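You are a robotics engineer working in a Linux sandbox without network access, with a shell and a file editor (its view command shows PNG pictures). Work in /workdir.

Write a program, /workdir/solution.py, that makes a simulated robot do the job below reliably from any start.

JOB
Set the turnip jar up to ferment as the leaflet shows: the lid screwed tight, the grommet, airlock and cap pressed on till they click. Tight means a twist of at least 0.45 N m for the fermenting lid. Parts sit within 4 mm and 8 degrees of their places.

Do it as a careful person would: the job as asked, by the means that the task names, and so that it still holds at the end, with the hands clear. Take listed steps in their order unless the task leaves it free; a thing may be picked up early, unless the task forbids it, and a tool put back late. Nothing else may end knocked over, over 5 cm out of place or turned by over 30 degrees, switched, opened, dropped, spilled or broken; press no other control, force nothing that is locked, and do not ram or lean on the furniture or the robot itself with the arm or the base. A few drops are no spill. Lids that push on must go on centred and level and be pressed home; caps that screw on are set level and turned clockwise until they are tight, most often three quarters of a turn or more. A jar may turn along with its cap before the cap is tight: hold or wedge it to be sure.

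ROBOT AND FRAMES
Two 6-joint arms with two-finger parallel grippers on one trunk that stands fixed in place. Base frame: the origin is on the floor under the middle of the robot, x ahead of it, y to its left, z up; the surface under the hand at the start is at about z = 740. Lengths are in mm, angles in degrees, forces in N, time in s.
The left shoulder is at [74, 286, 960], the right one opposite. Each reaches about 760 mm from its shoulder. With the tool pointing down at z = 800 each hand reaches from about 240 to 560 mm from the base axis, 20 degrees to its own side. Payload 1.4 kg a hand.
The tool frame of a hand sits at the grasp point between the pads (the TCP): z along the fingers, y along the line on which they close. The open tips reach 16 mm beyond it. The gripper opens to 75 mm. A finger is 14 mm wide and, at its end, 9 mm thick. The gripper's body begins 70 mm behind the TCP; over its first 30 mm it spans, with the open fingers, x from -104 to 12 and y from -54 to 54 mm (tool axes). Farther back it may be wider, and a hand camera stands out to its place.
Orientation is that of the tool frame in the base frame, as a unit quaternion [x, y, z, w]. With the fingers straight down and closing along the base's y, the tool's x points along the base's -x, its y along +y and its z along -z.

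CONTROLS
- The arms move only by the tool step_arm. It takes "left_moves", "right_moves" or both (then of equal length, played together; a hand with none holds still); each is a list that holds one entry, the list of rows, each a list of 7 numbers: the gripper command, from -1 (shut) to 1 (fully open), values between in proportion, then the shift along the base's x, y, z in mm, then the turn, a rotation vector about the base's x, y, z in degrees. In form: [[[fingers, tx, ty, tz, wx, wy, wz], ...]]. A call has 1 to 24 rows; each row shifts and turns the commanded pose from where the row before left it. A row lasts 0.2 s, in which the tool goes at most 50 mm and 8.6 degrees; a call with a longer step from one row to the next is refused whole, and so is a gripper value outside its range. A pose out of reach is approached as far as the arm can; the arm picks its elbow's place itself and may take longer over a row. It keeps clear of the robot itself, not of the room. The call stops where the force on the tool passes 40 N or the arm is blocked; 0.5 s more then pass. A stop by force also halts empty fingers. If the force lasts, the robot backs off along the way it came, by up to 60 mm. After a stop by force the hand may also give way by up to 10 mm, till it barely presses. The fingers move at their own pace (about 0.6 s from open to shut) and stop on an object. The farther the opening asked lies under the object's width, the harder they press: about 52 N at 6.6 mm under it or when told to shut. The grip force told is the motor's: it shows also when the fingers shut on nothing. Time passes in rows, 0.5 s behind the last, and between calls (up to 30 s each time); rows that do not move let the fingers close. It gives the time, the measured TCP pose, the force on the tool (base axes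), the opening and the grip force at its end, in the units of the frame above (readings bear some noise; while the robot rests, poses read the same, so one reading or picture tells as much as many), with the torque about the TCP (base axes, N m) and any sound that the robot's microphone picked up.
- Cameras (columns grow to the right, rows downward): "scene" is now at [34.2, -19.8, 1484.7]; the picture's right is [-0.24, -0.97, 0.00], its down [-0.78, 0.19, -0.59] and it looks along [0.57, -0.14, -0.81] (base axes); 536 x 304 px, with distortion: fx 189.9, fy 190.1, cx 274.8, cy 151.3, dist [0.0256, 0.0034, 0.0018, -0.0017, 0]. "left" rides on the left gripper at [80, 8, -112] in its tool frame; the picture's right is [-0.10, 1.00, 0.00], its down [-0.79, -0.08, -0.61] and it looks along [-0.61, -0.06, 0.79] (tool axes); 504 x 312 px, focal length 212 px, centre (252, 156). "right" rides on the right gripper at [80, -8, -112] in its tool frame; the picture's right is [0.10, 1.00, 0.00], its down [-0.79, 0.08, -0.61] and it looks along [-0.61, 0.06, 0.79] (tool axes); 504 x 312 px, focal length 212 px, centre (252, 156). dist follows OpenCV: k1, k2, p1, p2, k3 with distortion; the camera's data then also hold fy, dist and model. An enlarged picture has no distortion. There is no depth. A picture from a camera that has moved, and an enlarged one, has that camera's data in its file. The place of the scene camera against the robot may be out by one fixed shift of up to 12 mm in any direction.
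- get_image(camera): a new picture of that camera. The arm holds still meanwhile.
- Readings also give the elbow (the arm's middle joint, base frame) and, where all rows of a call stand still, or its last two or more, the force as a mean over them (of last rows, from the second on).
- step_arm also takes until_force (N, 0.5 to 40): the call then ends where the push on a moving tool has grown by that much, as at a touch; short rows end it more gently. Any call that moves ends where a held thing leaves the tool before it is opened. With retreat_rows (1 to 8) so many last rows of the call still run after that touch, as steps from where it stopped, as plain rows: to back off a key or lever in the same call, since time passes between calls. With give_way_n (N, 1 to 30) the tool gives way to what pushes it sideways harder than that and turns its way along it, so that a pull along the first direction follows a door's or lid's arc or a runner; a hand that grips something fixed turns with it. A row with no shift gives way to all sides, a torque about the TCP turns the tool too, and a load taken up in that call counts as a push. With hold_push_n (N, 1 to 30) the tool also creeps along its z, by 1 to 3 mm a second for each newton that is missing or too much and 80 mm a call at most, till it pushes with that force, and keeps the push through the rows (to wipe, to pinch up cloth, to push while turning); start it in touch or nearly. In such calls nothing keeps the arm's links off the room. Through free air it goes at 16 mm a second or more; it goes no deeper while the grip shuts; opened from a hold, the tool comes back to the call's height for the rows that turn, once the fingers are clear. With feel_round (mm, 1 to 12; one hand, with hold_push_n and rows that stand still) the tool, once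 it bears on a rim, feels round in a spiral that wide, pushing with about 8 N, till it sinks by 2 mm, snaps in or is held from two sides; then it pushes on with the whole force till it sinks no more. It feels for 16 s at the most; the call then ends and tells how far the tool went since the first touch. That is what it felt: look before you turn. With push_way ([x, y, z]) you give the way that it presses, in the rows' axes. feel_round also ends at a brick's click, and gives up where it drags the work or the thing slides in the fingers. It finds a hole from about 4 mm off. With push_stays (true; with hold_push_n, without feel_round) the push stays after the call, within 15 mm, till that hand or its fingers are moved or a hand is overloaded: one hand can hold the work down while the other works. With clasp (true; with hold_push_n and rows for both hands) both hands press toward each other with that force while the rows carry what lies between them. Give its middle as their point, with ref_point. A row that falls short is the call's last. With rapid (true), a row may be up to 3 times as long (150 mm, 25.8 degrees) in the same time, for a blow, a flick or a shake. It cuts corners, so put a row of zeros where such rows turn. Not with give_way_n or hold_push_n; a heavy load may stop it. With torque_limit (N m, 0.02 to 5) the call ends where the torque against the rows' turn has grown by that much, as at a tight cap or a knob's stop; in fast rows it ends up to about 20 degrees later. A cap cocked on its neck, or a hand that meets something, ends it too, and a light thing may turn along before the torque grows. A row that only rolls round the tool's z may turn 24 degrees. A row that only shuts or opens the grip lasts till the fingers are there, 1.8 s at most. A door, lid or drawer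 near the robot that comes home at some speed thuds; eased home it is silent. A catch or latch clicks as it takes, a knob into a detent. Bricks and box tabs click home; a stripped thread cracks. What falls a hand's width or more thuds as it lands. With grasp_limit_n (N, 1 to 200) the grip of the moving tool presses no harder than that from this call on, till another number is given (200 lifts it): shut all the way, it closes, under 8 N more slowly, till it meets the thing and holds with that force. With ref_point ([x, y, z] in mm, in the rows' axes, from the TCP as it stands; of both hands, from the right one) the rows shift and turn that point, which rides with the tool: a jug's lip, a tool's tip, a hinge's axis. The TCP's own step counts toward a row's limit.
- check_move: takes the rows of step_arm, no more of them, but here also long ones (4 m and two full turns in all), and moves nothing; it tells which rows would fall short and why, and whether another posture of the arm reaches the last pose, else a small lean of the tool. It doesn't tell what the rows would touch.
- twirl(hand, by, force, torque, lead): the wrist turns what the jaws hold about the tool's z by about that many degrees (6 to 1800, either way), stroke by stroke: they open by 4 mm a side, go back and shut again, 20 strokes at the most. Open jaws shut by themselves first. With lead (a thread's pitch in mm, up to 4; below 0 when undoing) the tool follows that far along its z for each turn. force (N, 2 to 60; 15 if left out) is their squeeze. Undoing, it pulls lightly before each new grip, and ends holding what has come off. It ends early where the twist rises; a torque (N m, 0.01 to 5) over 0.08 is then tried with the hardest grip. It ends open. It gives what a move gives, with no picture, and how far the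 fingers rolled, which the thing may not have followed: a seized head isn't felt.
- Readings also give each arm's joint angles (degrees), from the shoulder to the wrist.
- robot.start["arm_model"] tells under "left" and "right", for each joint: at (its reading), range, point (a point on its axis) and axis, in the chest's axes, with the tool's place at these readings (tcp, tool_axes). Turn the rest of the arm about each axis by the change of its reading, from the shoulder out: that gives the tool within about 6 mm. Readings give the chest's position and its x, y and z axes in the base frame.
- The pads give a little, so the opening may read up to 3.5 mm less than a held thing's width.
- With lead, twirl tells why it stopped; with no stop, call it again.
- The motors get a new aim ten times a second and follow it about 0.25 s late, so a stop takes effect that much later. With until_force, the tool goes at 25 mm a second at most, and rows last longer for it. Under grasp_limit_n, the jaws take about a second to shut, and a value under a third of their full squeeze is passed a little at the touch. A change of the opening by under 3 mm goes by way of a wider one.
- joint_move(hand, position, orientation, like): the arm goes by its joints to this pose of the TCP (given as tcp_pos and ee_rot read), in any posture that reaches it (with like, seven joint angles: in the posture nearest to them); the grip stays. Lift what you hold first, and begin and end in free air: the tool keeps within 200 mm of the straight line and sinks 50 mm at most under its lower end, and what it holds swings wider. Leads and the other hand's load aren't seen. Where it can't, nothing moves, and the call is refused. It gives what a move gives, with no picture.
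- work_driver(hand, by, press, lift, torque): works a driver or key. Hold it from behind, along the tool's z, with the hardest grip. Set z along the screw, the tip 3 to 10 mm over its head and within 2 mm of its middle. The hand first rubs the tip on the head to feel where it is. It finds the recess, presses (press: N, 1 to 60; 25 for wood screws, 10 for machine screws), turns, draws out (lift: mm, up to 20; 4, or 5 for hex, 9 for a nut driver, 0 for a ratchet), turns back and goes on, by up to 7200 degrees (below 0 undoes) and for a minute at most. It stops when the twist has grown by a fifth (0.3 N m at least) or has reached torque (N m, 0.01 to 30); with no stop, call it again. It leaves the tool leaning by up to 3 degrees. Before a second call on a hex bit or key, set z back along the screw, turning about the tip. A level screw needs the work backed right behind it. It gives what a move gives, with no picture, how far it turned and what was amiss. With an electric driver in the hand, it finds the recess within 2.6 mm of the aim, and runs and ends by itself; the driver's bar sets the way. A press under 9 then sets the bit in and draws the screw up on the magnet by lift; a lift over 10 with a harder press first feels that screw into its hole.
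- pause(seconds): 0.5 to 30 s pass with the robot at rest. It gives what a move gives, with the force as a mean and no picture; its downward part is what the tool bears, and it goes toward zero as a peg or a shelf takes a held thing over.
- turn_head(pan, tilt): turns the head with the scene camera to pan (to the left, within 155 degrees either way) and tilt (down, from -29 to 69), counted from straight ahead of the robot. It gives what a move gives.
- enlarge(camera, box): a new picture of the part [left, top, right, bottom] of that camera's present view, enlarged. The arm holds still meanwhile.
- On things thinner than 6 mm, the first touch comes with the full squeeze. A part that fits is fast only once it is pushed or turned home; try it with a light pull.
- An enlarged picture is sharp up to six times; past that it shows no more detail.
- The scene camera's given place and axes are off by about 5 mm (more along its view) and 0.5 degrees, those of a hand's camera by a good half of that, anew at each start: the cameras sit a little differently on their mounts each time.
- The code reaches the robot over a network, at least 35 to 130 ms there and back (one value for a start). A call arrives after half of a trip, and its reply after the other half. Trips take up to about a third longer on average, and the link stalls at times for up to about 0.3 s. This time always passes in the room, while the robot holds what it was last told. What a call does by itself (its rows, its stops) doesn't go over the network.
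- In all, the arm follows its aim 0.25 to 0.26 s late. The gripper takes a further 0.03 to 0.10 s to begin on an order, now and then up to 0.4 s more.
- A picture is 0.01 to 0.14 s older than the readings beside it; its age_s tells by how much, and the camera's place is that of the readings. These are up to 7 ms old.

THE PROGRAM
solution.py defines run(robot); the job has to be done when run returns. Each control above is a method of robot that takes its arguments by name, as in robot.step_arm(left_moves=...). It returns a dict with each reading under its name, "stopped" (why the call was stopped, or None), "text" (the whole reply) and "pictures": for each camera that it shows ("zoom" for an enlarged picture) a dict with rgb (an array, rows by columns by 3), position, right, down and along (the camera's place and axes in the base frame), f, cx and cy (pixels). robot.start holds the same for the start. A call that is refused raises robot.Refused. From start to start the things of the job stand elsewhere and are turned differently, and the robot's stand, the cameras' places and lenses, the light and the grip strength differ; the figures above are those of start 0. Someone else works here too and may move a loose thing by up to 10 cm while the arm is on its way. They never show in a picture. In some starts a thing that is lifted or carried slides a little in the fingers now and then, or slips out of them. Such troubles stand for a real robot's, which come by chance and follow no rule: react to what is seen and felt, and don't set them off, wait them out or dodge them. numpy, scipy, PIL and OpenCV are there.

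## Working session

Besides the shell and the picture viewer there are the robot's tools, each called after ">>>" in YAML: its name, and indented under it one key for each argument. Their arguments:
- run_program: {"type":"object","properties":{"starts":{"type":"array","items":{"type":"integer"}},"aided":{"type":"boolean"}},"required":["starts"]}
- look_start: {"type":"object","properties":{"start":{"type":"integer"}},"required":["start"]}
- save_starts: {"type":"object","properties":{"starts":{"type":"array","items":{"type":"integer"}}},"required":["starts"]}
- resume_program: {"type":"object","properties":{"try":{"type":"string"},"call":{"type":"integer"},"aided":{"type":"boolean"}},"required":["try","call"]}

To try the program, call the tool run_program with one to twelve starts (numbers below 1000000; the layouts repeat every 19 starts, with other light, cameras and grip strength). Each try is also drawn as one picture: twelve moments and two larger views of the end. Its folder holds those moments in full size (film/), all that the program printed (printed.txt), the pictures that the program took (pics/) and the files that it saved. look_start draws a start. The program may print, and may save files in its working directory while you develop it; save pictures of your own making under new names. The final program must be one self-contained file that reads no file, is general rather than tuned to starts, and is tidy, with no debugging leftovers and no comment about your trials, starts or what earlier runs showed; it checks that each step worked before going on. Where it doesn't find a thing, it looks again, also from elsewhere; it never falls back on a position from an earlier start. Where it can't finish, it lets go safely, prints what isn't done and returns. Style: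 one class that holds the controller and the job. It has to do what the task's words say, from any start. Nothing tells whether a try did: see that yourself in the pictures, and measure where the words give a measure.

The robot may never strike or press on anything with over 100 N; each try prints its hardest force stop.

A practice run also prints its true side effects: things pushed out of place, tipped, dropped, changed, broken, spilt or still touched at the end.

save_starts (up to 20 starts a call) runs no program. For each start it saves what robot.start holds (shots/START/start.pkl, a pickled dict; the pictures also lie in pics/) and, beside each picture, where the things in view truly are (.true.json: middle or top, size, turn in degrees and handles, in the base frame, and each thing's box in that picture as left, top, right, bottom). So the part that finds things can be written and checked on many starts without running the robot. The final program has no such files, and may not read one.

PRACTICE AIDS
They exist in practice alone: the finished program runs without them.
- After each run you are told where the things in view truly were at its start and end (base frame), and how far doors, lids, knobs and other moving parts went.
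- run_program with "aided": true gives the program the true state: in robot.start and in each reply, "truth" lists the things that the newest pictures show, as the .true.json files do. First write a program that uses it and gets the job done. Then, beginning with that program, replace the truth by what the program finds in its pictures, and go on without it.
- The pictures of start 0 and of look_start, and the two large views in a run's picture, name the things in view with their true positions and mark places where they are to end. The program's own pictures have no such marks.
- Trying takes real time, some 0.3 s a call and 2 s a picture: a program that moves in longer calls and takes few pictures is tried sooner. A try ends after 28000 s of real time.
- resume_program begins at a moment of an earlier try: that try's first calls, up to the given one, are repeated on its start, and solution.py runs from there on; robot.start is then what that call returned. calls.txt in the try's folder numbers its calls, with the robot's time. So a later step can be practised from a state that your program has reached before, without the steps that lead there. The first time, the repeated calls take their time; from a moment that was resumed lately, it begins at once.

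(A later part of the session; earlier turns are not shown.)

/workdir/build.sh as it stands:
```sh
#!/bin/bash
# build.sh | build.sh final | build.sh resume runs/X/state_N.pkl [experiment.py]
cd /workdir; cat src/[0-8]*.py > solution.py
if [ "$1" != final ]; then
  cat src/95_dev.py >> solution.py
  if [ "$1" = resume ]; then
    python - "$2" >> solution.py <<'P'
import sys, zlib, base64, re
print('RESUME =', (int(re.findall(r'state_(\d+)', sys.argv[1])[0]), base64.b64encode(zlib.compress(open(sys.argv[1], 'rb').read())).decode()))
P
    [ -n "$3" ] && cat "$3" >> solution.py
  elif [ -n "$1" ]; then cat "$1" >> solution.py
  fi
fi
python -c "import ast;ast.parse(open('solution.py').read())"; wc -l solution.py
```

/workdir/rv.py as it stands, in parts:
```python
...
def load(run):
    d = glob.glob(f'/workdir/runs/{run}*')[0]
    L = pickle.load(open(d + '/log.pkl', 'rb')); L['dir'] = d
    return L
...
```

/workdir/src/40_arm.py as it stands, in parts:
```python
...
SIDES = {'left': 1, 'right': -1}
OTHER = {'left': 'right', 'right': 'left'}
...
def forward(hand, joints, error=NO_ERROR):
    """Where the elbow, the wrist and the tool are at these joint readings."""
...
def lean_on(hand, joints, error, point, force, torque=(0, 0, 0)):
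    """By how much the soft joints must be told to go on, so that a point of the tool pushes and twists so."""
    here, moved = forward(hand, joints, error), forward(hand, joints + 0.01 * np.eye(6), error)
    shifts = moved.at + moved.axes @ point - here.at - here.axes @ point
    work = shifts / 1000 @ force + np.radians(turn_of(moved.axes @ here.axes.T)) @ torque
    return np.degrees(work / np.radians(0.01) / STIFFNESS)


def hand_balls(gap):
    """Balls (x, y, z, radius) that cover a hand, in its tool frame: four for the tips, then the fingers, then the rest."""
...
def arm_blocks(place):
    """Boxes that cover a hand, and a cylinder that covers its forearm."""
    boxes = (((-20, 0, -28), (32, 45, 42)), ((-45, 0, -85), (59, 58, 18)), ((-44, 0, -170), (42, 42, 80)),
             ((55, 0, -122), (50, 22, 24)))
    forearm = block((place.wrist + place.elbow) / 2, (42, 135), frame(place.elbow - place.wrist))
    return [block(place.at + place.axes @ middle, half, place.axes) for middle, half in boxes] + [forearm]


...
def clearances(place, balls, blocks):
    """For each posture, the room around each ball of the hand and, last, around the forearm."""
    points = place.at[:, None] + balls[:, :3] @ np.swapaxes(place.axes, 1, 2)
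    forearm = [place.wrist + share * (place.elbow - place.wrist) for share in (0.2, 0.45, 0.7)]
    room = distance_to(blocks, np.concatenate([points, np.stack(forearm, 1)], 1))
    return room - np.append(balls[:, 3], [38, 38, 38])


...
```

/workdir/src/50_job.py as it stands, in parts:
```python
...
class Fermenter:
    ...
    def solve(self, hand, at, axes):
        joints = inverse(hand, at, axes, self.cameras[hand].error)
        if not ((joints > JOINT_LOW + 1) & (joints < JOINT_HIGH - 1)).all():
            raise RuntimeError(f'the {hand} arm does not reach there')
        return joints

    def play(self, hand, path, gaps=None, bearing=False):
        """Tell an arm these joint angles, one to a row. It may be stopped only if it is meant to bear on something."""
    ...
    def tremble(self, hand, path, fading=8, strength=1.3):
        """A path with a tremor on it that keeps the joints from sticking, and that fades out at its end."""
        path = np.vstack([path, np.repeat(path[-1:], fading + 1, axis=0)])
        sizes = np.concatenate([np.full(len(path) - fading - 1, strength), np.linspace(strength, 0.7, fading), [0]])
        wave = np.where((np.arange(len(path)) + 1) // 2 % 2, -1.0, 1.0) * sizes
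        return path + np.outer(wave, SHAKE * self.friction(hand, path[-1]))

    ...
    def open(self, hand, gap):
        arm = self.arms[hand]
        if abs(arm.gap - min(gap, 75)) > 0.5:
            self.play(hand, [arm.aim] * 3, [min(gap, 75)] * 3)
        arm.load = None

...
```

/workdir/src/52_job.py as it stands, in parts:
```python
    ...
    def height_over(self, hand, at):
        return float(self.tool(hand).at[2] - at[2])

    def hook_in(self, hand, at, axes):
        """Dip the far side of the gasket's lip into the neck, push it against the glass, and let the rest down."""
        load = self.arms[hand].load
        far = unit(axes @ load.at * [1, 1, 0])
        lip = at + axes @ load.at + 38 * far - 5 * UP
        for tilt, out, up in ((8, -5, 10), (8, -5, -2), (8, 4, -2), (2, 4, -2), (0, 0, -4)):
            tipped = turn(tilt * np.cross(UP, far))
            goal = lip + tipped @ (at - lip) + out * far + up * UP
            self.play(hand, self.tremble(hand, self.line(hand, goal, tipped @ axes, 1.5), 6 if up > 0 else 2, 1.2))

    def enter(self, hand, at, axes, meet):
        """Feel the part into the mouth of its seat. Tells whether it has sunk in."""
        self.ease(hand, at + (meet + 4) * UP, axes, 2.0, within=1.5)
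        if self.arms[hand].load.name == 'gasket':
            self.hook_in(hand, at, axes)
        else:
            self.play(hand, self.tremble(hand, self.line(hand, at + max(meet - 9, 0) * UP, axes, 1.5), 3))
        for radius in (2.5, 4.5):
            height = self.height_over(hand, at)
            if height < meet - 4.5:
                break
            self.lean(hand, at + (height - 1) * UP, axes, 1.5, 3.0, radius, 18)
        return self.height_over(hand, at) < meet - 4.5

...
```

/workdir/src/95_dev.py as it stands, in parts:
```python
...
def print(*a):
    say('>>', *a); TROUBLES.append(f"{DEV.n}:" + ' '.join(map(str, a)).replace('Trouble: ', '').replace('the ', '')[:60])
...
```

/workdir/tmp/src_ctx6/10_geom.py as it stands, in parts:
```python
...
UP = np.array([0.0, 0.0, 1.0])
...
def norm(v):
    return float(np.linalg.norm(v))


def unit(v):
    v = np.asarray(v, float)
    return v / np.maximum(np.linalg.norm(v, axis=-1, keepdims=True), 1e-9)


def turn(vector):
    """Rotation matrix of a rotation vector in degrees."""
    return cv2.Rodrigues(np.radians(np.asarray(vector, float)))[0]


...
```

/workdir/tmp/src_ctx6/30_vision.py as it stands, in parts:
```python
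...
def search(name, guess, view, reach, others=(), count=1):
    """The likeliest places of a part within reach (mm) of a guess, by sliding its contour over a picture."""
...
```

>>> resume_program:
  try: "024_start6"
  call: 145
  aided: true

```text
start 6: the program ran to its end; ended at 533 s after 123 calls; force stops 0; side effects: pj seal is still touched; picture: runs/029_start6/film.png
truly, at the start (base frame, mm): turnip jar middle [407.0, 32.0, 815.0], turned -81.0 degrees; pickle follower middle [366.0, 247.0, 772.0], turned -155.0 degrees; stoneware weight middle [507.0, 360.0, 755.0], turned -103.0 degrees; stoneware weight middle [309.0, 343.0, 747.0], turned 90.0 degrees; jar gasket middle [548.0, 224.0, 761.0], turned -88.0 degrees; airlock bell middle [319.0, -250.0, 757.0], turned 129.0 degrees; fermenting lid middle [567.0, -146.0, 766.0], turned -5.0 degrees; lid grommet middle [381.0, -104.0, 758.0], turned -91.0 degrees; airlock cup middle [607.0, -283.0, 782.0], turned -83.0 degrees; airlock cap middle [448.0, -335.0, 752.0], turned -151.0 degrees; white fermenting board middle [491.0, 277.0, 748.0], turned -88.0 degrees; grey fermenting board middle [482.0, -197.0, 754.0], turned -87.0 degrees
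truly, at the end (base frame, mm): turnip jar middle [407.0, 31.0, 815.0], turned -81.0 degrees; pickle follower middle [409.0, 8.0, 862.0], turned 175.0 degrees; stoneware weight middle [410.0, 8.0, 863.0], turned -154.0 degrees; stoneware weight middle [409.0, 9.0, 849.0], turned 20.0 degrees; jar gasket middle [409.0, 12.0, 904.0], turned -112.0 degrees; airlock bell middle [319.0, -250.0, 757.0], turned 129.0 degrees; fermenting lid middle [567.0, -146.0, 766.0], turned -5.0 degrees; lid grommet middle [381.0, -104.0, 758.0], turned -91.0 degrees; airlock cup middle [607.0, -283.0, 782.0], turned -83.0 degrees; airlock cap middle [448.0, -335.0, 752.0], turned -151.0 degrees; white fermenting board middle [491.0, 277.0, 748.0], turned -88.0 degrees; grey fermenting board middle [482.0, -197.0, 754.0], turned -87.0 degrees; fermenting leaflet middle [770.0, -30.0, 873.0], turned -82.0 degrees
```

```bash
cd /workdir; grep -E "\] (X|RAISE|STOP)" runs/029_start6/dev.txt | cut -c1-150; grep -E "\] load" runs/029_start6/dev.txt | cut -c1-70 | sed -n '1p;$p'
```

```text
[173] X (0, 0) [0.5 0.8 0.3] [-1.3, 0.9, -0.2] [([410.0, 10.0, 889.0], 1), ([407.0, 32.0], -81.0)]
[184] X (2.5, 0) [2.  1.5 5.1] [0.5, -0.2, 1.6] [([411.0, 11.0, 894.0], 0), ([407.0, 32.0], -81.0)]
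[195] X (-2.5, 0) [-0.3  0.7  2.1] [1.3, -1.1, 0.3] [([410.0, 10.0, 889.0], 1), ([407.0, 32.0], -81.0)]
[207] X (0, 2.5) [ 0.2  0.6 -0.3] [1.3, -2.0, 1.9] [([410.0, 10.0, 888.0], 0), ([407.0, 32.0], -81.0)]
[218] X (0, -2.5) [ 2.2 -4.3  7.4] [-2.4, 2.1, 0.6] [([413.0, 6.0, 896.0], 2), ([407.0, 32.0], -81.0)]
[229] X (2.5, 2.5) [3.9 1.4 6.2] [-0.3, 0.5, 4.7] [([414.0, 11.0, 895.0], 1), ([407.0, 32.0], -81.0)]
[240] X (-2.5, -2.5) [-1.3 -1.2  1.4] [-0.7, 0.6, 0.2] [([410.0, 10.0, 889.0], 2), ([407.0, 31.0], -81.0)]
[252] X (-2.5, 2.5) [-0.7  1.2  0.1] [-1.3, 0.4, -0.9] [([410.0, 10.0, 888.0], 0), ([407.0, 31.0], -81.0)]
[263] X (2.5, -2.5) [3.  1.2 6.7] [-0.6, 1.2, 3.9] [([414.0, 12.0, 895.0], 2), ([407.0, 31.0], -81.0)]
[159] load sc0.93/0.79 n1 gap 9.8 [  1.4 -39.9  13.9] phi26 [540.7 223
[267] load sc0.97/0.77 n1 gap 9.8 [  0.9 -39.9  12.1] phi23 [406.6   7
```

```bash
cd /workdir; python - <<'P'
import pickle, numpy as np
d=pickle.load(open('runs/029_start6/log.pkl','rb'))
far=np.array([-.64,-.77]); lat=np.array([.77,-.64])
for e in (173,184,218,229,263):
  out=[]
  for n in range(e-4,e+1):
    c,k,r=d['log'][n-1-d['first']]
    g=[(np.array(x['centre']),x['tilt']) for x in r.get('truth') or [] if 'gasket' in x['name']][0]
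    o=g[0][:2]-[410,10.6]
    out.append('f%.1f l%.1f z%.0f T%d F%.0f'%(o@far,o@lat,g[0][2]-888,g[1],r['left_force'][2]))
  print(e,' | '.join(out))
P
```

```text
173 f-3.4 l-2.8 z14 T8 F-1 | f-3.3 l-1.4 z7 T8 F-0 | f0.5 l0.4 z6 T9 F-0 | f0.5 l0.4 z2 T3 F0 | f0.5 l0.4 z1 T1 F-0
184 f-7.2 l1.8 z16 T9 F0 | f-7.4 l0.4 z7 T8 F2 | f-1.6 l1.3 z7 T9 F-1 | f-0.2 l1.2 z6 T3 F2 | f-0.9 l0.5 z6 T0 F2
218 f-2.4 l0.6 z14 T9 F0 | f-2.9 l2.8 z9 T8 F0 | f-2.2 l2.1 z9 T10 F0 | f-2.2 l2.1 z7 T3 F2 | f1.6 l5.3 z8 T2 F1
229 f-10.9 l0.0 z16 T8 F2 | f-10.2 l0.7 z8 T8 F-1 | f-6.6 l1.0 z7 T9 F-0 | f-3.0 l1.4 z7 T4 F-0 | f-2.9 l2.8 z7 T1 F5
263 f-4.9 l3.7 z15 T8 F-2 | f-5.0 l2.3 z8 T9 F3 | f-4.4 l1.5 z8 T9 F1 | f-3.6 l2.2 z7 T4 F3 | f-3.6 l2.2 z7 T2 F4
```

```bash
cd /workdir; python - <<'P'
J='src/52_job.py'
s=open(J).read()
a=s.index("    def hook_in("); b=s.index("    def enter(")
s=s[:a]+'''    def hook_in(self, hand, at, axes):
        """Dip the far side of the gasket's lip into the neck, push it against the glass, and let the rest down."""
        arm = self.arms[hand]
        far = unit(axes @ arm.load.at * [1, 1, 0])
        lip = at + axes @ arm.load.at + 38 * far - 5 * UP
        for tilt, out, up, push, press in ((8, -5, 10, 0, 0), (8, -5, 1, 0, 0.3), (8, 1, 1, 3, 0.5), (0, 1, 0, 2.5, 0.5),
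                                           (0, 0, 0, 0, 1.5)):
            tipped = turn(tilt * np.cross(UP, far))
            aim = self.solve(hand, lip + tipped @ (at - lip) + out * far + up * UP, tipped @ axes)
            aim += lean_on(hand, aim, self.cameras[hand].error, arm.load.at, push * far - press * UP)
            self.play(hand, self.tremble(hand, np.linspace(arm.aim, aim, 11)[1:], 5, 1.2))

'''+s[b:]
open(J,'w').write(s)
P
./build.sh resume runs/024_start6/state_145.pkl tmp/x.py; cat > tmp/hk.py <<'P'
import pickle, numpy as np, sys, re
run=sys.argv[1]
d=pickle.load(open(f'runs/{run}_start6/log.pkl','rb'))
far=np.array([-.64,-.77]); lat=np.array([.77,-.64])
for l in open(f'runs/{run}_start6/dev.txt'):
  if '] X' not in l: continue
  e=int(l[1:4]); out=[]
  for n in range(e-3,e+1):
    c,k,r=d['log'][n-1-d['first']]
    g=[(np.array(x['centre']),x['tilt']) for x in r.get('truth') or [] if 'gasket' in x['name']][0]
    o=g[0][:2]-[410,10.6]
    out.append('f%.0f l%.0f z%.0f T%d'%(o@far,o@lat,g[0][2]-888,g[1]))
  print(l[8:20],' | '.join(out), l[-28:-1])
P
```

```text
2323 solution.py
```

>>> resume_program:
  try: "024_start6"
  call: 145
  aided: true

```text
start 6: the program ran to its end; ended at 560 s after 125 calls; force stops 0; side effects: pj seal is still touched; picture: runs/030_start6/film.png
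truly, at the start (base frame, mm): turnip jar middle [407.0, 32.0, 815.0], turned -81.0 degrees; pickle follower middle [366.0, 247.0, 772.0], turned -155.0 degrees; stoneware weight middle [507.0, 360.0, 755.0], turned -103.0 degrees; stoneware weight middle [309.0, 343.0, 747.0], turned 90.0 degrees; jar gasket middle [548.0, 224.0, 761.0], turned -88.0 degrees; airlock bell middle [319.0, -250.0, 757.0], turned 129.0 degrees; fermenting lid middle [567.0, -146.0, 766.0], turned -5.0 degrees; lid grommet middle [381.0, -104.0, 758.0], turned -91.0 degrees; airlock cup middle [607.0, -283.0, 782.0], turned -83.0 degrees; airlock cap middle [448.0, -335.0, 752.0], turned -151.0 degrees; white fermenting board middle [491.0, 277.0, 748.0], turned -88.0 degrees; grey fermenting board middle [482.0, -197.0, 754.0], turned -87.0 degrees
truly, at the end (base frame, mm): turnip jar middle [407.0, 31.0, 815.0], turned -82.0 degrees; pickle follower middle [409.0, 8.0, 862.0], turned 175.0 degrees; stoneware weight middle [409.0, 7.0, 863.0], turned -154.0 degrees; stoneware weight middle [408.0, 8.0, 849.0], turned 20.0 degrees; jar gasket middle [409.0, 7.0, 902.0], turned -116.0 degrees; airlock bell middle [319.0, -250.0, 757.0], turned 129.0 degrees; fermenting lid middle [567.0, -146.0, 766.0], turned -5.0 degrees; lid grommet middle [381.0, -104.0, 758.0], turned -91.0 degrees; airlock cup middle [607.0, -283.0, 782.0], turned -83.0 degrees; airlock cap middle [448.0, -335.0, 752.0], turned -151.0 degrees; grey fermenting board middle [482.0, -197.0, 754.0], turned -87.0 degrees; white fermenting board middle [491.0, 277.0, 748.0], turned -88.0 degrees; fermenting leaflet middle [770.0, -30.0, 873.0], turned -82.0 degrees
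```

```bash
cd /workdir; python tmp/hk.py 030
```

```text
(0, 0) [-0.3 f-6 l0 z9 T8 | f1 l-0 z8 T8 | f0 l0 z2 T1 | f-0 l-0 z1 T1 1), ([407.0, 32.0], -81.0)]
(2.5, 0) [ 1 f-8 l1 z8 T9 | f0 l0 z8 T8 | f0 l0 z1 T1 | f0 l0 z1 T1 1), ([407.0, 31.0], -81.0)]
(-2.5, 0) [- f-2 l-1 z7 T9 | f1 l-0 z8 T9 | f0 l0 z3 T1 | f1 l-0 z1 T1 1), ([407.0, 31.0], -81.0)]
(0, 2.5) [-0 f-6 l-1 z6 T8 | f1 l-0 z7 T8 | f1 l-0 z3 T0 | f0 l-1 z0 T1 1), ([407.0, 31.0], -81.0)]
(0, -2.5) [- f-1 l1 z7 T8 | f0 l0 z7 T9 | f0 l0 z1 T1 | f0 l0 z1 T1 1), ([407.0, 31.0], -81.0)]
(2.5, 2.5) [ f-6 l-1 z6 T8 | f-5 l-1 z7 T9 | f1 l-0 z0 T0 | f0 l0 z0 T0 0), ([407.0, 31.0], -81.0)]
(-2.5, -2.5) f1 l-0 z7 T9 | f1 l-0 z7 T9 | f1 l-0 z1 T2 | f0 l0 z1 T1 1), ([406.0, 31.0], -81.0)]
(-2.5, 2.5)  f-4 l-3 z8 T8 | f1 l-0 z8 T8 | f1 l-0 z3 T1 | f1 l-0 z0 T0 0), ([406.0, 31.0], -81.0)]
(2.5, -2.5)  f-4 l4 z9 T9 | f-0 l3 z10 T9 | f12 l5 z8 T2 | f12 l5 z7 T1 1), ([407.0, 31.0], -82.0)]
```

```bash
cd /workdir; python - <<'P'
J='src/52_job.py'
s=open(J).read()
s=s.replace('''        for tilt, out, up, push, press in ((8, -5, 10, 0, 0), (8, -5, 1, 0, 0.3), (8, 1, 1, 3, 0.5), (0, 1, 0, 2.5, 0.5),
                                           (0, 0, 0, 0, 1.5)):
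''','''        stages = (8, -6, 10, 0, 0), (8, -6, 1, 0, 0.4), (8, 1, 1, 3, 0.6), (0, 1, 0, 2.5, 0.6), (0, 0, 0, 0, 1.5)
        for tilt, out, up, push, press in stages:
''')
s=s.replace('''            self.hook_in(hand, at, axes)
        else:
''','''            self.hook_in(hand, at, axes)
            if self.height_over(hand, at) > meet - 4:
                self.hook_in(hand, at, axes)
        else:
''')
open(J,'w').write(s)
P
./build.sh
```

```text
2266 solution.py
```

>>> run_program:
  starts: [0,9,14,18]
  aided: true

```text
start 0: the program ran to its end; ended at 1080 s after 550 calls; force stops 0; side effects: none; picture: runs/031_start0/film.png
truly, at the start (base frame, mm): turnip jar middle [545.0, -4.0, 815.0], turned 78.0 degrees; pickle follower middle [309.0, 190.0, 768.0], turned 14.0 degrees; stoneware weight middle [352.0, 22.0, 747.0], turned -129.0 degrees; stoneware weight middle [321.0, 309.0, 752.0], turned 110.0 degrees; jar gasket middle [527.0, 177.0, 761.0], turned -89.0 degrees; airlock bell middle [315.0, -85.0, 757.0], turned 97.0 degrees; fermenting lid middle [613.0, -346.0, 763.0], turned 91.0 degrees; lid grommet middle [442.0, -222.0, 758.0], turned 144.0 degrees; airlock cup middle [438.0, -285.0, 782.0], turned 110.0 degrees; airlock cap middle [447.0, -412.0, 747.0], turned 142.0 degrees; grey fermenting board middle [476.0, -255.0, 754.0], turned -90.0 degrees; white fermenting board middle [471.0, 231.0, 748.0], turned -89.0 degrees
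truly, at the end (base frame, mm): turnip jar middle [542.0, 0.0, 815.0], turned 60.0 degrees; pickle follower middle [553.0, 16.0, 862.0], turned -57.0 degrees; stoneware weight middle [553.0, 15.0, 849.0], turned -140.0 degrees; stoneware weight middle [552.0, 15.0, 863.0], turned 9.0 degrees; jar gasket middle [553.0, 18.0, 888.0], turned -127.0 degrees; airlock bell middle [315.0, -85.0, 757.0], turned 97.0 degrees; fermenting lid middle [553.0, 18.0, 895.0], turned -72.0 degrees; lid grommet middle [442.0, -222.0, 758.0], turned 144.0 degrees; airlock cup middle [438.0, -285.0, 782.0], turned 110.0 degrees; airlock cap middle [447.0, -412.0, 747.0], turned 142.0 degrees; white fermenting board middle [471.0, 231.0, 748.0], turned -89.0 degrees; grey fermenting board middle [476.0, -255.0, 754.0], turned -90.0 degrees
356:fingers do not get down to lid | 382:fingers do not get down to lid | 408:fingers do not get down to lid | 434:fingers do not get down to lid | 460:fingers do not get down to lid | 486:fingers do not get down to lid | 512:fingers do not get down to lid | 538:fingers do not get down to lid | 550:Not done: grommet, cup, bell, cap, tightening lid

start 9: the program ran to its end; ended at 1153 s after 582 calls; force stops 0; side effects: none; picture: runs/031_start9/film.png
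truly, at the start (base frame, mm): turnip jar middle [433.0, 38.0, 815.0], turned -89.0 degrees; pickle follower middle [521.0, 350.0, 772.0], turned -7.0 degrees; stoneware weight middle [268.0, 322.0, 747.0], turned -108.0 degrees; stoneware weight middle [297.0, 61.0, 747.0], turned -176.0 degrees; jar gasket middle [481.0, 210.0, 761.0], turned -90.0 degrees; airlock bell middle [523.0, 36.0, 757.0], turned 1.0 degrees; fermenting lid middle [421.0, -228.0, 766.0], turned -104.0 degrees; lid grommet middle [360.0, -40.0, 750.0], turned 145.0 degrees; airlock cup middle [274.0, -265.0, 774.0], turned -78.0 degrees; airlock cap middle [530.0, -43.0, 747.0], turned -98.0 degrees; white fermenting board middle [426.0, 265.0, 748.0], turned -90.0 degrees; grey fermenting board middle [426.0, -205.0, 754.0], turned -90.0 degrees
truly, at the end (base frame, mm): turnip jar middle [435.0, 35.0, 815.0], turned -85.0 degrees; pickle follower middle [435.0, 15.0, 862.0], turned -46.0 degrees; jar gasket middle [437.0, 15.0, 888.0], turned -114.0 degrees; airlock bell middle [435.0, 14.0, 952.0], turned 17.0 degrees; fermenting lid middle [437.0, 14.0, 895.0], turned 104.0 degrees; lid grommet middle [437.0, 14.0, 915.0], turned -163.0 degrees; airlock cup middle [437.0, 14.0, 941.0], turned -107.0 degrees; airlock cap middle [437.0, 14.0, 975.0], turned -149.0 degrees; white fermenting board middle [423.0, 261.0, 748.0], turned -90.0 degrees; grey fermenting board middle [426.0, -205.0, 754.0], turned -90.0 degrees
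62:follower is not where it was seen | 473:jar is not where it was seen | 487:jar is not where it was seen | 582:Not done: a joint of airlock, which has sprung open

start 14: the program ran to its end; ended at 1279 s after 641 calls; force stops 1, the hardest at 40 N; side effects: none; picture: runs/031_start14/film.png
truly, at the start (base frame, mm): turnip jar middle [488.0, 85.0, 815.0], turned 163.0 degrees; pickle follower middle [342.0, 304.0, 772.0], turned 26.0 degrees; stoneware weight middle [475.0, 397.0, 755.0], turned -166.0 degrees; stoneware weight middle [369.0, 477.0, 754.0], turned 140.0 degrees; jar gasket middle [502.0, 280.0, 761.0], turned -97.0 degrees; airlock bell middle [316.0, -265.0, 750.0], turned 91.0 degrees; fermenting lid middle [589.0, -276.0, 763.0], turned 11.0 degrees; lid grommet middle [340.0, 86.0, 750.0], turned -109.0 degrees; airlock cup middle [354.0, -18.0, 774.0], turned 115.0 degrees; airlock cap middle [314.0, -179.0, 747.0], turned -137.0 degrees; white fermenting board middle [454.0, 341.0, 748.0], turned -97.0 degrees; grey fermenting board middle [476.0, -155.0, 754.0], turned -90.0 degrees
truly, at the end (base frame, mm): turnip jar middle [476.0, 68.0, 815.0], turned 91.0 degrees; pickle follower middle [475.0, 90.0, 862.0], turned -56.0 degrees; stoneware weight middle [476.0, 89.0, 849.0], turned 83.0 degrees; stoneware weight middle [476.0, 89.0, 863.0], turned -22.0 degrees; jar gasket middle [476.0, 89.0, 888.0], turned 175.0 degrees; airlock bell middle [476.0, 91.0, 951.0], turned -94.0 degrees; fermenting lid middle [476.0, 89.0, 895.0], turned -157.0 degrees; lid grommet middle [476.0, 89.0, 914.0], turned -99.0 degrees; airlock cup middle [476.0, 89.0, 940.0], turned 126.0 degrees; airlock cap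 middle [476.0, 89.0, 973.0], turned -59.0 degrees; white fermenting board middle [454.0, 341.0, 748.0], turned -97.0 degrees
198:lid does not go in | 411:cup is not where it was seen | 438:jar is not where it was seen | 452:jar is not where it was seen | 582:left arm stopped: stopped in row 5 (left hand): force on too | 641:The jar is set up.

start 18: the program ran to its end; ended at 1250 s after 631 calls; force stops 0; side effects: none; picture: runs/031_start18/film.png
truly, at the start (base frame, mm): turnip jar middle [431.0, -28.0, 815.0], turned -180.0 degrees; pickle follower middle [300.0, 153.0, 772.0], turned -79.0 degrees; stoneware weight middle [296.0, 310.0, 755.0], turned 30.0 degrees; stoneware weight middle [497.0, 291.0, 755.0], turned 82.0 degrees; jar gasket middle [468.0, 145.0, 761.0], turned -89.0 degrees; airlock bell middle [562.0, -13.0, 757.0], turned -115.0 degrees; fermenting lid middle [406.0, -415.0, 762.0], turned -103.0 degrees; lid grommet middle [566.0, -349.0, 752.0], turned 126.0 degrees; airlock cup middle [269.0, 20.0, 774.0], turned 116.0 degrees; airlock cap middle [263.0, -253.0, 747.0], turned -38.0 degrees; grey fermenting board middle [426.0, -255.0, 754.0], turned -90.0 degrees; white fermenting board middle [412.0, 199.0, 748.0], turned -89.0 degrees
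truly, at the end (base frame, mm): turnip jar middle [400.0, -51.0, 815.0], turned 64.0 degrees; pickle follower middle [409.0, -30.0, 862.0], turned 146.0 degrees; stoneware weight middle [409.0, -30.0, 849.0], turned -62.0 degrees; jar gasket middle [409.0, -32.0, 888.0], turned 139.0 degrees; airlock bell middle [408.0, -32.0, 951.0], turned -125.0 degrees; fermenting lid middle [409.0, -32.0, 895.0], turned 15.0 degrees; lid grommet middle [409.0, -32.0, 914.0], turned -162.0 degrees; airlock cup middle [409.0, -32.0, 940.0], turned 72.0 degrees; airlock cap middle [409.0, -33.0, 973.0], turned -70.0 degrees; grey fermenting board middle [437.0, -252.0, 754.0], turned -91.0 degrees; white fermenting board middle [413.0, 204.0, 748.0], turned -88.0 degrees
90:weight is not where it was seen | 348:fingers do not get down to lid | 583:cap has not gone home | 631:The jar is set up.
```

```bash
cd /workdir; cat > tmp/seg.sh <<'P'
#!/bin/bash
# seg.sh RUN a b [width]
awk -F'[][]' -v a=$2 -v b=$3 '$2>=a && $2<=b' /workdir/runs/$1/dev.txt | sed 's/np.float64//g; s/RuntimeError//' | cut -c1-${4:-170}
P
chmod +x tmp/seg.sh; tmp/seg.sh 031_start0 335 382; echo; tmp/seg.sh 031_start18 343 375
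```

```text
[337] stroke right first80 span90 tilt50 turned46 [0.33, 0.43] [('jar', 815.0, 48.0), ('lid', 895.0, -85.0)]
[337] --- step 5 grommet 697s cpu64
[346] survey gro cup bel_T168 cap jar [550.1   9.3 812.2] 225.0
[346] hold {'cost': 0.0, 'hand': 'right', 'by': 0.0, 'aslant': 0.0, 'tilt': 40.0}
[350] handle gap 12.2 [('jar', 815.0, 47.0), ('lid', 895.0, -85.0)]
[354] refit lid sc0.85/0.94 [545.5  16.  896.4] T0.6 err[1.5 0.  1.4] T0 y-85 
[356] RAISE grasp ('the fingers do not get down to the lid') sc0.85/0.94
[356] >> Trouble: the fingers do not get down to the lid
[362] --- step 5 grommet 738s cpu70
[372] survey gro cup bel_T168 cap jar [545.5  16.  814.8] 230.0
[372] hold {'cost': 0.1, 'hand': 'right', 'by': 0.0, 'aslant': 0.0, 'tilt': 40.0}
[376] handle gap 12.2 [('jar', 815.0, 49.0), ('lid', 895.0, -84.0)]
[380] refit lid sc0.79/0.78 [546.5  17.3 896.9] T0.8 err[2.5 0.3 1.9] T0 y-84 
[382] RAISE grasp ('the fingers do not get down to the lid') sc0.79/0.78
[382] >> Trouble: the fingers do not get down to the lid

[344] handle gap 12.2 [('jar', 815.0, 66.0), ('lid', 895.0, 22.0)]
[347] refit lid sc0.82/0.94 [408.  -33.7 897.9] T1.2 err[ 0.  -1.7  2.9] T0 y22 
[348] RAISE grasp ('the fingers do not get down to the lid') sc0.82/0.94
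[348] >> Trouble: the fingers do not get down to the lid
[354] --- step 5 grommet 697s cpu78
[364] survey gro_T61 cup bel cap jar [408.  -33.7 817. ] 249.0
[364] hold {'cost': 0.3, 'hand': 'right', 'by': 0.0, 'aslant': -10.0, 'tilt': 40.0}
[368] handle gap 12.5 [('jar', 815.0, 66.0), ('lid', 895.0, 24.0)]
[372] refit lid sc0.78/1.00 [407.7 -34.  898.3] T1.1 err[-0.3 -2.   3.3] T0 y24 
[374] grasp lid gap 51.0 [0.9 0.7 8.1] [-2.2, 4.4, 0.1]
```

```bash
cd /workdir; python - <<'P'
import pickle
for run,ns in (('031_start0',(352,353,355,356)),('031_start18',(348,373))):
  d=pickle.load(open(f'runs/{run}/log.pkl','rb'))
  for n in ns:
    c,k,r=d['log'][n-1]
    t=[l for l in r['text'].split('\n') if not l.startswith(('left_','right_','chest','head','time'))]
    print(n,c,[ (h,len(k[h][0])) for h in k if 'moves' in h],r.get('left_tcp_pos'),r.get('left_force'),r.get('left_joint angles'),r.get('right_tcp_pos'),[x[:200] for x in t if 'allow' not in x and 'truth' not in x][:3])
P
grep -E "stroke" runs/031_start0/dev.txt | cut -c1-130; ls runs/031_start0/film
```

```text
352 step_arm [('left_moves', 18)] [540.1, 19.0, 953.9] [-6.8, 3.9, -2.3] [29.8, 39.6, 0.0, 62.9, 38.9, 86.0, -8.8] [484.2, -47.9, 815.2] ['left hand out of reach, approached as far as the arm can: row 18 (row 18: the arm would meet the other arm; short by 5.0 mm and 0.0 degrees)', 'stops so far: 3']
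353 step_arm [('left_moves', 16)] [541.3, 18.4, 955.1] [-6.2, 4.1, -0.9] [29.8, 39.6, 0.0, 62.8, 38.7, 86.0, -8.9] [484.2, -47.8, 815.1] ['left hand out of reach, approached as far as the arm can: row 1 (row 1: the arm would meet the other arm; short by 17.0 mm and 2.0 degrees)', 'stops so far: 3']
355 step_arm [('left_moves', 24)] [541.4, 18.3, 955.2] [-6.8, 4.0, -2.6] [29.8, 39.6, 0.0, 62.8, 38.7, 86.0, -8.9] [484.2, -47.8, 815.1] ['left hand out of reach, approached as far as the arm can: row 1 (row 1: the arm would meet the other arm; short by 17.0 mm and 2.0 degrees)', 'stops so far: 3']
356 step_arm [('left_moves', 6)] [549.0, 16.7, 960.0] [-2.0, -0.3, -0.9] [29.6, 39.5, 0.0, 62.8, 36.7, 85.7, -10.2] [484.1, -47.8, 815.1] ['stops so far: 3']
348 step_arm [('left_moves', 20)] [406.3, -33.2, 934.1] [-1.4, 2.0, 2.4] [45.8, 39.9, 0.0, 61.0, 60.9, 103.3, 30.9] [378.0, -104.7, 824.7] []
373 step_arm [('left_moves', 20)] [407.1, -38.2, 926.8] [-3.9, 4.5, -1.3] [46.5, 43.7, 0.0, 55.8, 67.0, 108.3, 51.9] [376.3, -109.8, 822.1] []
[261] stroke right first80 span90 tilt50 turned88 [0.2, 0.12, 0.14, 0.16] [('jar', 815.0, 77.0), ('lid', 900.0, 41.0)]
[274] stroke right first80 span90 tilt50 turned88 [0.17, 0.15, -0.02, 0.13] [('jar', 815.0, 77.0), ('lid', 899.0, -47.0)]
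[287] stroke right first80 span90 tilt50 turned87 [0.18, 0.17, 0.01, 0.14] [('jar', 815.0, 75.0), ('lid', 898.0, -134.0)]
[300] stroke right first80 span90 tilt50 turned88 [0.13, 0.13, 0.15, 0.15] [('jar', 815.0, 73.0), ('lid', 897.0, 136.0)]
[313] stroke right first80 span90 tilt50 turned87 [0.15, 0.17, -0.08, 0.18] [('jar', 815.0, 73.0), ('lid', 896.0, 50.0)]
[326] stroke right first80 span90 tilt50 turned89 [0.16, 0.15, 0.17, 0.12] [('jar', 815.0, 72.0), ('lid', 895.0, -39.0)]
[337] stroke right first80 span90 tilt50 turned46 [0.33, 0.43] [('jar', 815.0, 48.0), ('lid', 895.0, -85.0)]
00_0s.png
01_49s.png
02_91s.png
03_121s.png
04_182s.png
05_260s.png
06_364s.png
07_507s.png
08_695s.png
09_818s.png
10_960s.png
11_1080s.png
```

View /workdir/runs/031_start0/film.png

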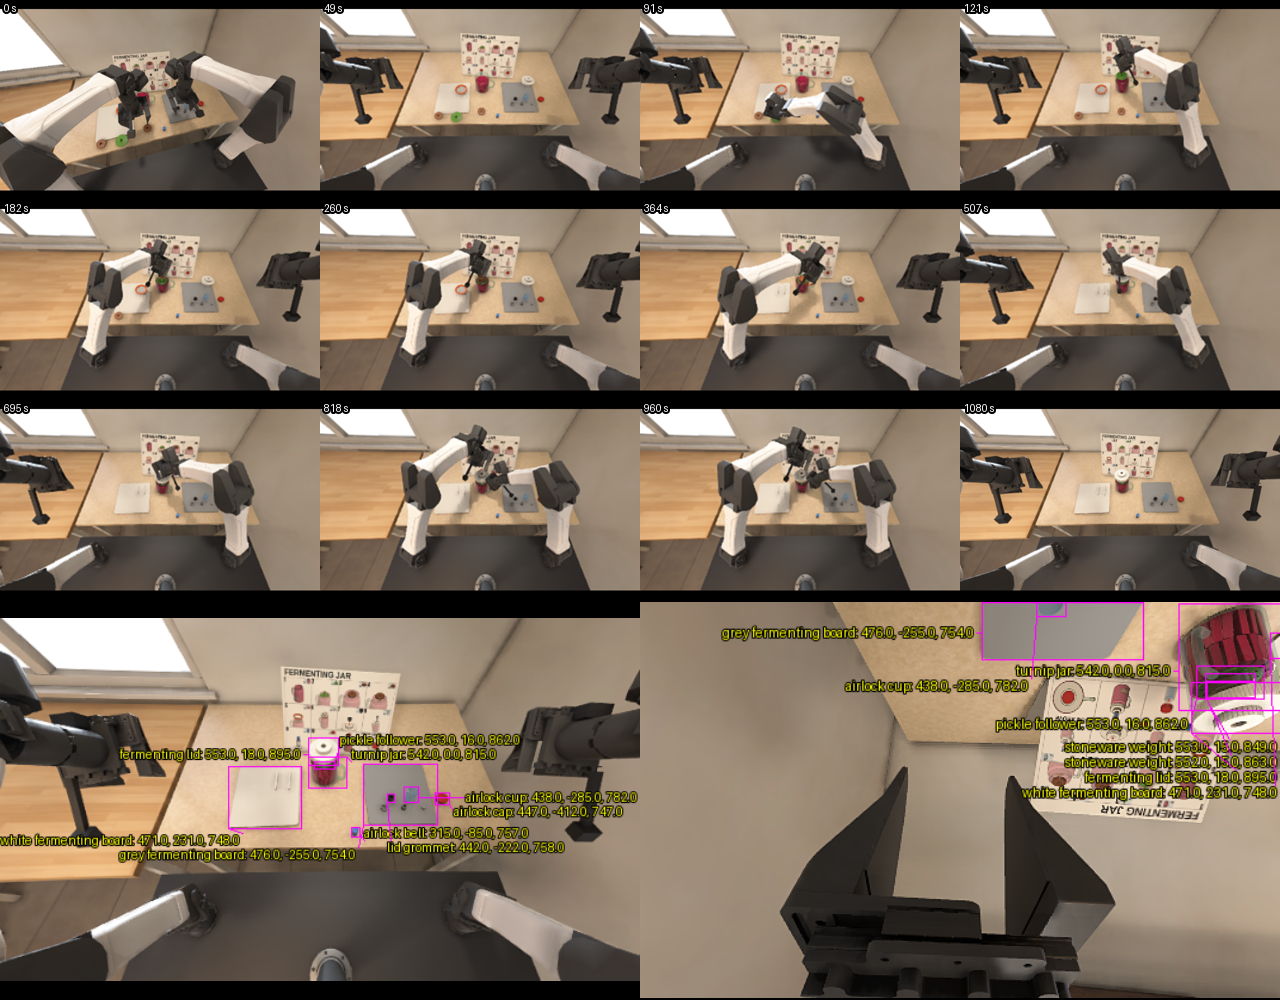

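```bash
cd /workdir; cat tmp/st.py; python - <<'P'
import pickle,glob,re
for f in sorted(glob.glob('runs/0[23][14]_start*/log.pkl')):
  d=pickle.load(open(f,'rb')); out=[]
  for n,(c,k,r) in enumerate(d['log'],1):
    m=re.search(r'(\w+) hand out of reach.*?\((.*?)\)',r['text'])
    if m: out.append((n+d['first'],m.group(1),m.group(2)[:90]))
  print(f,len(out),out[:3])
P
```

```text
import sys, glob, pickle
exec(''.join(open(f).read() for f in sorted(glob.glob('/workdir/src/[1-5]*.py'))))
np.set_printoptions(precision=1, suppress=True, linewidth=200)
def bot(run, n):
    """controller with the state saved before call n and the readings of call n"""
    L=pickle.load(open(f'/workdir/runs/{run}/log.pkl','rb'))
    k=max(int(f[-7:-4].strip('_')) if f[-8]=='_' else int(f[-8:-4]) for f in glob.glob(f'/workdir/runs/{run}/state_*.pkl') if int(f.split('_')[-1][:-4])<=n)
    b=Fermenter.__new__(Fermenter); vars(b).update(pickle.load(open(f'/workdir/runs/{run}/state_{k:03d}.pkl','rb'))); b.now={}
    for c,a,r in L['log'][:n-L['first']]: b.now.update(r)
    return b
runs/021_start6/log.pkl 0 []
runs/024_start11/log.pkl 3 [(395, 'left', 'row 14: the arm would meet the other arm; short by 4.0 mm and 0.0 degrees'), (396, 'left', 'row 1: the arm would meet the other arm; short by 7.0 mm and 2.0 degrees'), (398, 'left', 'row 1: the arm would meet the other arm; short by 9.0 mm and 2.0 degrees')]
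runs/024_start13/log.pkl 0 []
runs/024_start6/log.pkl 0 []
runs/024_start7/log.pkl 27 [(418, 'right', 'row 18: the arm would meet the other arm; short by 3.0 mm and 0.0 degrees'), (419, 'right', 'row 1: the arm would meet the other arm; short by 18.0 mm and 3.0 degrees'), (421, 'right', 'row 1: the arm would meet the other arm; short by 18.0 mm and 3.0 degrees')]
runs/031_start0/log.pkl 25 [(352, 'left', 'row 18: the arm would meet the other arm; short by 5.0 mm and 0.0 degrees'), (353, 'left', 'row 1: the arm would meet the other arm; short by 17.0 mm and 2.0 degrees'), (355, 'left', 'row 1: the arm would meet the other arm; short by 17.0 mm and 2.0 degrees')]
runs/031_start14/log.pkl 1 [(517, 'right', "row 10: the arm would meet the robot's body; short by 10.0 mm and 1.0 degrees")]
runs/031_start18/log.pkl 2 [(375, 'left', 'row 5: the arm would meet the other arm; short by 13.0 mm and 2.0 degrees'), (381, 'left', 'row 2: the arm would meet the other arm; short by 4.0 mm and 0.0 degrees')]
runs/031_start9/log.pkl 0 []
```

```bash
cd /workdir; cat > tmp/guard.py <<'P'
exec(open('tmp/st.py').read())
import re
def info(now,hand):
    q={h:np.array(now[h+'_joint angles'])[[0,1,3,4,5,6]] for h in SIDES}
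    me,ot=forward(hand,q[hand][None]),forward(OTHER[hand],q[OTHER[hand]])
    balls=hand_balls(now[hand+'_finger_gap'])
    c=np.array([clearances(me,balls,[bl])[0] for bl in arm_blocks(ot)])
    k,j=np.unravel_index(c.argmin(),c.shape)
    cam=(me.at[0]+me.axes[0]@[82,0,-114]-ot.at)@ot.axes
    return 'min%.0f blk%d ball%s'%(c.min(),k,balls[j] if j<len(balls) else j), 'cam in other', cam, 'gap', now[hand+'_finger_gap']
for run in ('024_start11','024_start7','031_start0','031_start18','024_start6','024_start13','031_start9','031_start14'):
    L=pickle.load(open(f'runs/{run}/log.pkl','rb')); now={}; shown=0; last=-99; best=None
    for n,(c,k,r) in enumerate(L['log'],1):
        now.update(r)
        m=re.search(r'(\w+) hand out of reach.*?\((.*?)\)',r['text'])
        if m and 'other arm' in m.group(2):
            if n-last>8 and shown<3: print(run,n,'GUARD',*info(now,m.group(1))); shown+=1
            last=n
        elif c=='step_arm' and n-last>3:
            h='left' if 'left_moves' in k else 'right'
            i=info(now,h); v=float(i[0].split()[0][3:])
            if best is None or v<best[0]: best=(v,n,i)
    print(run,'   closest free',best[1],*best[2])
P
python tmp/guard.py; tmp/seg.sh 031_start18 375 384;  tmp/seg.sh 031_start14 508 522
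```

```text
024_start11 395 GUARD min2 blk1 ball[  2. -40.  -3.   6.] cam in other [-203.4  100.1 -105. ] gap 72.0
024_start11    closest free 425 min-3 blk1 ball[ -5.  -49.1 -45.   13. ] cam in other [-102.9   60.8 -134.7] gap 72.2
024_start7 418 GUARD min26 blk1 ball[ 3.  40.6 11.5  4.5] cam in other [-229.2 -142.8  -57.6] gap 72.3
024_start7 445 GUARD min43 blk1 ball[ 3.  40.4 11.5  4.5] cam in other [-247.8 -140.9  -90.9] gap 71.8
024_start7 471 GUARD min48 blk1 ball[ 3.  40.5 11.5  4.5] cam in other [-238.5 -144.3 -117.8] gap 71.9
024_start7    closest free 574 min17 blk1 ball[ 3.  40.5 11.5  4.5] cam in other [-214.8 -130.1  -31.6] gap 72.0
031_start0 352 GUARD min8 blk1 ball[  3.  -40.4  11.5   4.5] cam in other [-162.8  145.5  -93.2] gap 71.8
031_start0 381 GUARD min12 blk1 ball[  3.  -40.5  11.5   4.5] cam in other [-184.4  132.   -94.1] gap 72.1
031_start0 405 GUARD min13 blk1 ball[  3.  -40.5  11.5   4.5] cam in other [-172.9  139.5 -112.7] gap 72.0
031_start0    closest free 404 min12 blk1 ball[  3.  -40.5  11.5   4.5] cam in other [-172.6  141.5 -112.8] gap 72.0
031_start18 375 GUARD min3 blk1 ball[  0.  -32.5 -22.    8. ] cam in other [-116.8  102.  -137.3] gap 51.0
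031_start18    closest free 348 min-5 blk1 ball[  0.  -42.9 -22.    8. ] cam in other [-153.1  119.6 -113.5] gap 71.7
024_start6    closest free 306 min-2 blk0 ball[-86.  38. -84.  19.] cam in other [-156.4  -15.5  171.7] gap 44.2
024_start13    closest free 367 min29 blk0 ball[-86. -38. -84.  19.] cam in other [-119.9   12.3  218.1] gap 43.9
031_start9    closest free 330 min10 blk0 ball[-86. -38. -84.  19.] cam in other [-152.5    9.3  188.3] gap 44.4
031_start14    closest free 356 min6 blk1 ball[ -5. -49. -45.  13.] cam in other [-102.2   80.5 -135.5] gap 72.0
[381] stroke left first10 span110 tilt20 turned9 [0.43, 0.77, 1.11] [('jar', 815.0, 64.0), ('lid', 895.0, 15.0)]
[383] --- step 5 grommet 752s cpu83
[510] HEARD snap [0.8, -0.2, 3.7]
[511] press_home cup high10.8 clicks 2 [('gro', 914.0, 0), ('cup', 940.0, 0)]
[513] refit lid sc0.81/0.18 [476.7  87.4 897. ] T0.5 err[ 0.7 -1.6  2. ] T0 y-157 
[513] confirm cup sc0.81/0.73 off [ 0.4 -0.4 -0.9] [477.1  86.9 941.2] T1.5 err[ 1.1 -2.1  1.2] T0 y126 high sc0.44/0.90 [ 0.2  0.2 11.9]
[513] --- step 7 bell 996s cpu107
[517] vantage right [ 260.7 -285.7  890. ]
[518] hollow 0.07 end [-1. -0. -0.] at 52
[518] inspect bell sc0.91/1.00 [ 315.8 -270.3  749.6] T90.8 err[-0.2 -5.3 -0.4] T90 y91
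[521] inspect bell sc0.82/1.00 [ 314.3 -269.1  746.3] T90.3 err[-1.7 -4.1 -3.7] T90 y91
[522] inspect bell sc0.83/1.00 [ 313.8 -269.   748.9] T90.3 err[-2.2 -4.  -1.1] T90 y91
[522] pick bell hd1 right L0 a0 r0 tilt-90 cost10.1 to hd90 STOPOVER [ 422.5 -324.   750.5] [-0. -1.  0.]
```

```bash
cd /workdir; cat > tmp/guard.py <<'P'
exec(open('tmp/st.py').read())
import re
def seg(p,a,b): return p.at+np.linspace(a,b,25)@p.axes.T
def dist(A,B):
    d=np.linalg.norm(A[:,None]-B,axis=2); i,j=np.unravel_index(d.argmin(),d.shape); return '%.0f(%d,%d)'%(d.min(),i,j)
def info(now,hand):
    q={h:np.array(now[h+'_joint angles'])[[0,1,3,4,5,6]] for h in SIDES}
    me,ot=forward(hand,q[hand]),forward(OTHER[hand],q[OTHER[hand]])
    ax=lambda p: seg(p,[0,0,0],[-44,0,-166]); fa=lambda p: np.linspace(p.wrist,p.elbow,25); wr=lambda p: np.linspace(p.at+p.axes@[-44,0,-166],p.wrist,25)
    return 'tcp in other',(me.at-ot.at)@ot.axes,'z',me.axes[:,2]@ot.axes*10,'y',me.axes[:,1]@ot.axes*10,'ax',dist(ax(me),ax(ot)),'wr',dist(wr(me),wr(ot)),'ax-wr',dist(ax(me),wr(ot)),'ax-fa',dist(ax(me),fa(ot)), 'gaps',now[hand+'_finger_gap'],now[OTHER[hand]+'_finger_gap']
for run,free in (('024_start11',[425]),('024_start7',[574]),('031_start0',[]),('031_start18',[348,373]),('024_start6',[300]),('024_start13',[361]),('031_start9',[324]),('031_start14',[356])):
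    L=pickle.load(open(f'runs/{run}/log.pkl','rb')); now={}; shown=0; last=-99; best=None
    for n,(c,k,r) in enumerate(L['log'],1):
        now.update(r)
        m=re.search(r'(\w+) hand out of reach.*?\((.*?)\)',r['text'])
        if m and 'other arm' in m.group(2):
            if n-last>8 and shown<3: print(run[4:],n,'GUARD',*info(now,m.group(1))); shown+=1
            last=n
        elif n in free:
            h='left' if now['left_tcp_pos'][2]>now['right_tcp_pos'][2] else 'right'
            print(run[4:],n,'free ',*info(now,h))
P
python tmp/guard.py
```

```text
start11 395 GUARD tcp in other [-139.1   -5.9  -39. ] z [ 6.7 -2.3  7. ] y [-7.2 -0.1  6.9] ax 125(0,10) wr 214(0,2) ax-wr 157(4,0) ax-fa 205(11,0) gaps 72.0 12.6
start11 425 free  tcp in other [-114.3  -12.3  -15.3] z [ 4.4 -2.   8.7] y [-4.9  7.6  4.2] ax 107(0,6) wr 178(0,0) ax-wr 149(10,0) ax-fa 192(19,0) gaps 72.2 12.2
start7 418 GUARD tcp in other [-172.9  -14.6  -68.6] z [6.2 6.6 4.3] y [ 7.7 -3.8 -5.2] ax 150(0,15) wr 257(0,1) ax-wr 162(0,0) ax-fa 215(2,0) gaps 72.3 12.1
start7 445 GUARD tcp in other [-187.6  -14.7 -104.2] z [6.4 6.4 4.2] y [ 7.5 -4.1 -5.2] ax 155(0,21) wr 274(0,12) ax-wr 157(0,0) ax-fa 198(0,0) gaps 71.8 8.6
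start7 471 GUARD tcp in other [-191.3  -12.2 -110.4] z [5.6 6.3 5.4] y [ 8.1 -2.6 -5.3] ax 157(0,22) wr 263(0,19) ax-wr 158(0,0) ax-fa 197(0,0) gaps 71.9 8.3
start7 574 free  tcp in other [-163.4   -6.1  -73. ] z [6.3 7.4 2.4] y [ 7.4 -4.7 -4.9] ax 139(0,16) wr 259(0,2) ax-wr 152(0,0) ax-fa 204(0,0) gaps 72.0 8.4
start0 352 GUARD tcp in other [-154.3   11.1  -53.4] z [ 4.  -6.2  6.7] y [-8.   1.2  5.9] ax 136(0,13) wr 210(0,13) ax-wr 156(4,0) ax-fa 196(12,0) gaps 71.8 12.2
start0 381 GUARD tcp in other [-160.2   -1.5  -57.9] z [ 4.7 -5.9  6.6] y [-8.1  0.1  5.9] ax 140(0,14) wr 214(0,16) ax-wr 158(3,0) ax-fa 196(12,0) gaps 72.1 12.2
start0 405 GUARD tcp in other [-160.5    7.4  -66.6] z [ 4.2 -5.8  7. ] y [-8.   1.3  5.8] ax 138(0,15) wr 207(0,23) ax-wr 152(2,0) ax-fa 186(11,0) gaps 72.0 12.6
start18 348 free  tcp in other [-128.9    5.1  -35.8] z [ 5.  -3.5  7.9] y [-7.7  2.4  5.9] ax 116(0,9) wr 179(0,17) ax-wr 146(8,0) ax-fa 173(17,0) gaps 71.7 12.2
start18 373 free  tcp in other [-127.2    7.4  -33.3] z [ 4.  -3.   8.7] y [-6.3  6.   4.9] ax 115(0,9) wr 174(0,15) ax-wr 144(9,0) ax-fa 171(18,0) gaps 74.8 12.2
start18 375 GUARD tcp in other [-126.7    8.4  -33.1] z [ 3.9 -2.9  8.7] y [-6.3  6.1  4.8] ax 114(0,9) wr 173(0,15) ax-wr 143(9,0) ax-fa 170(18,0) gaps 51.0 12.2
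start6 300 free  tcp in other [-108.9    8.3   -0.5] z [ 9.2 -1.5  3.7] y [-1.7 -9.8  0.2] ax 105(0,4) wr 213(0,0) ax-wr 172(6,0) ax-fa 214(14,0) gaps 51.2 12.0
start13 361 free  tcp in other [-131.4  -10.3  -22.7] z [9.6 0.5 2.9] y [  0.5 -10.    0.1] ax 122(0,8) wr 221(0,24) ax-wr 168(0,0) ax-fa 195(9,0) gaps 51.0 12.3
start9 324 free  tcp in other [-124.5   -8.4  -10.9] z [ 9.3 -0.   3.7] y [  0.2 -10.   -0.5] ax 118(0,6) wr 220(0,15) ax-wr 173(4,0) ax-fa 206(12,0) gaps 51.0 12.1
start14 356 free  tcp in other [-124.1    6.9  -17.9] z [ 3.9 -2.4  8.9] y [-4.5  7.9  4.1] ax 116(0,7) wr 165(0,24) ax-wr 152(10,0) ax-fa 162(20,0) gaps 72.0 11.9
```

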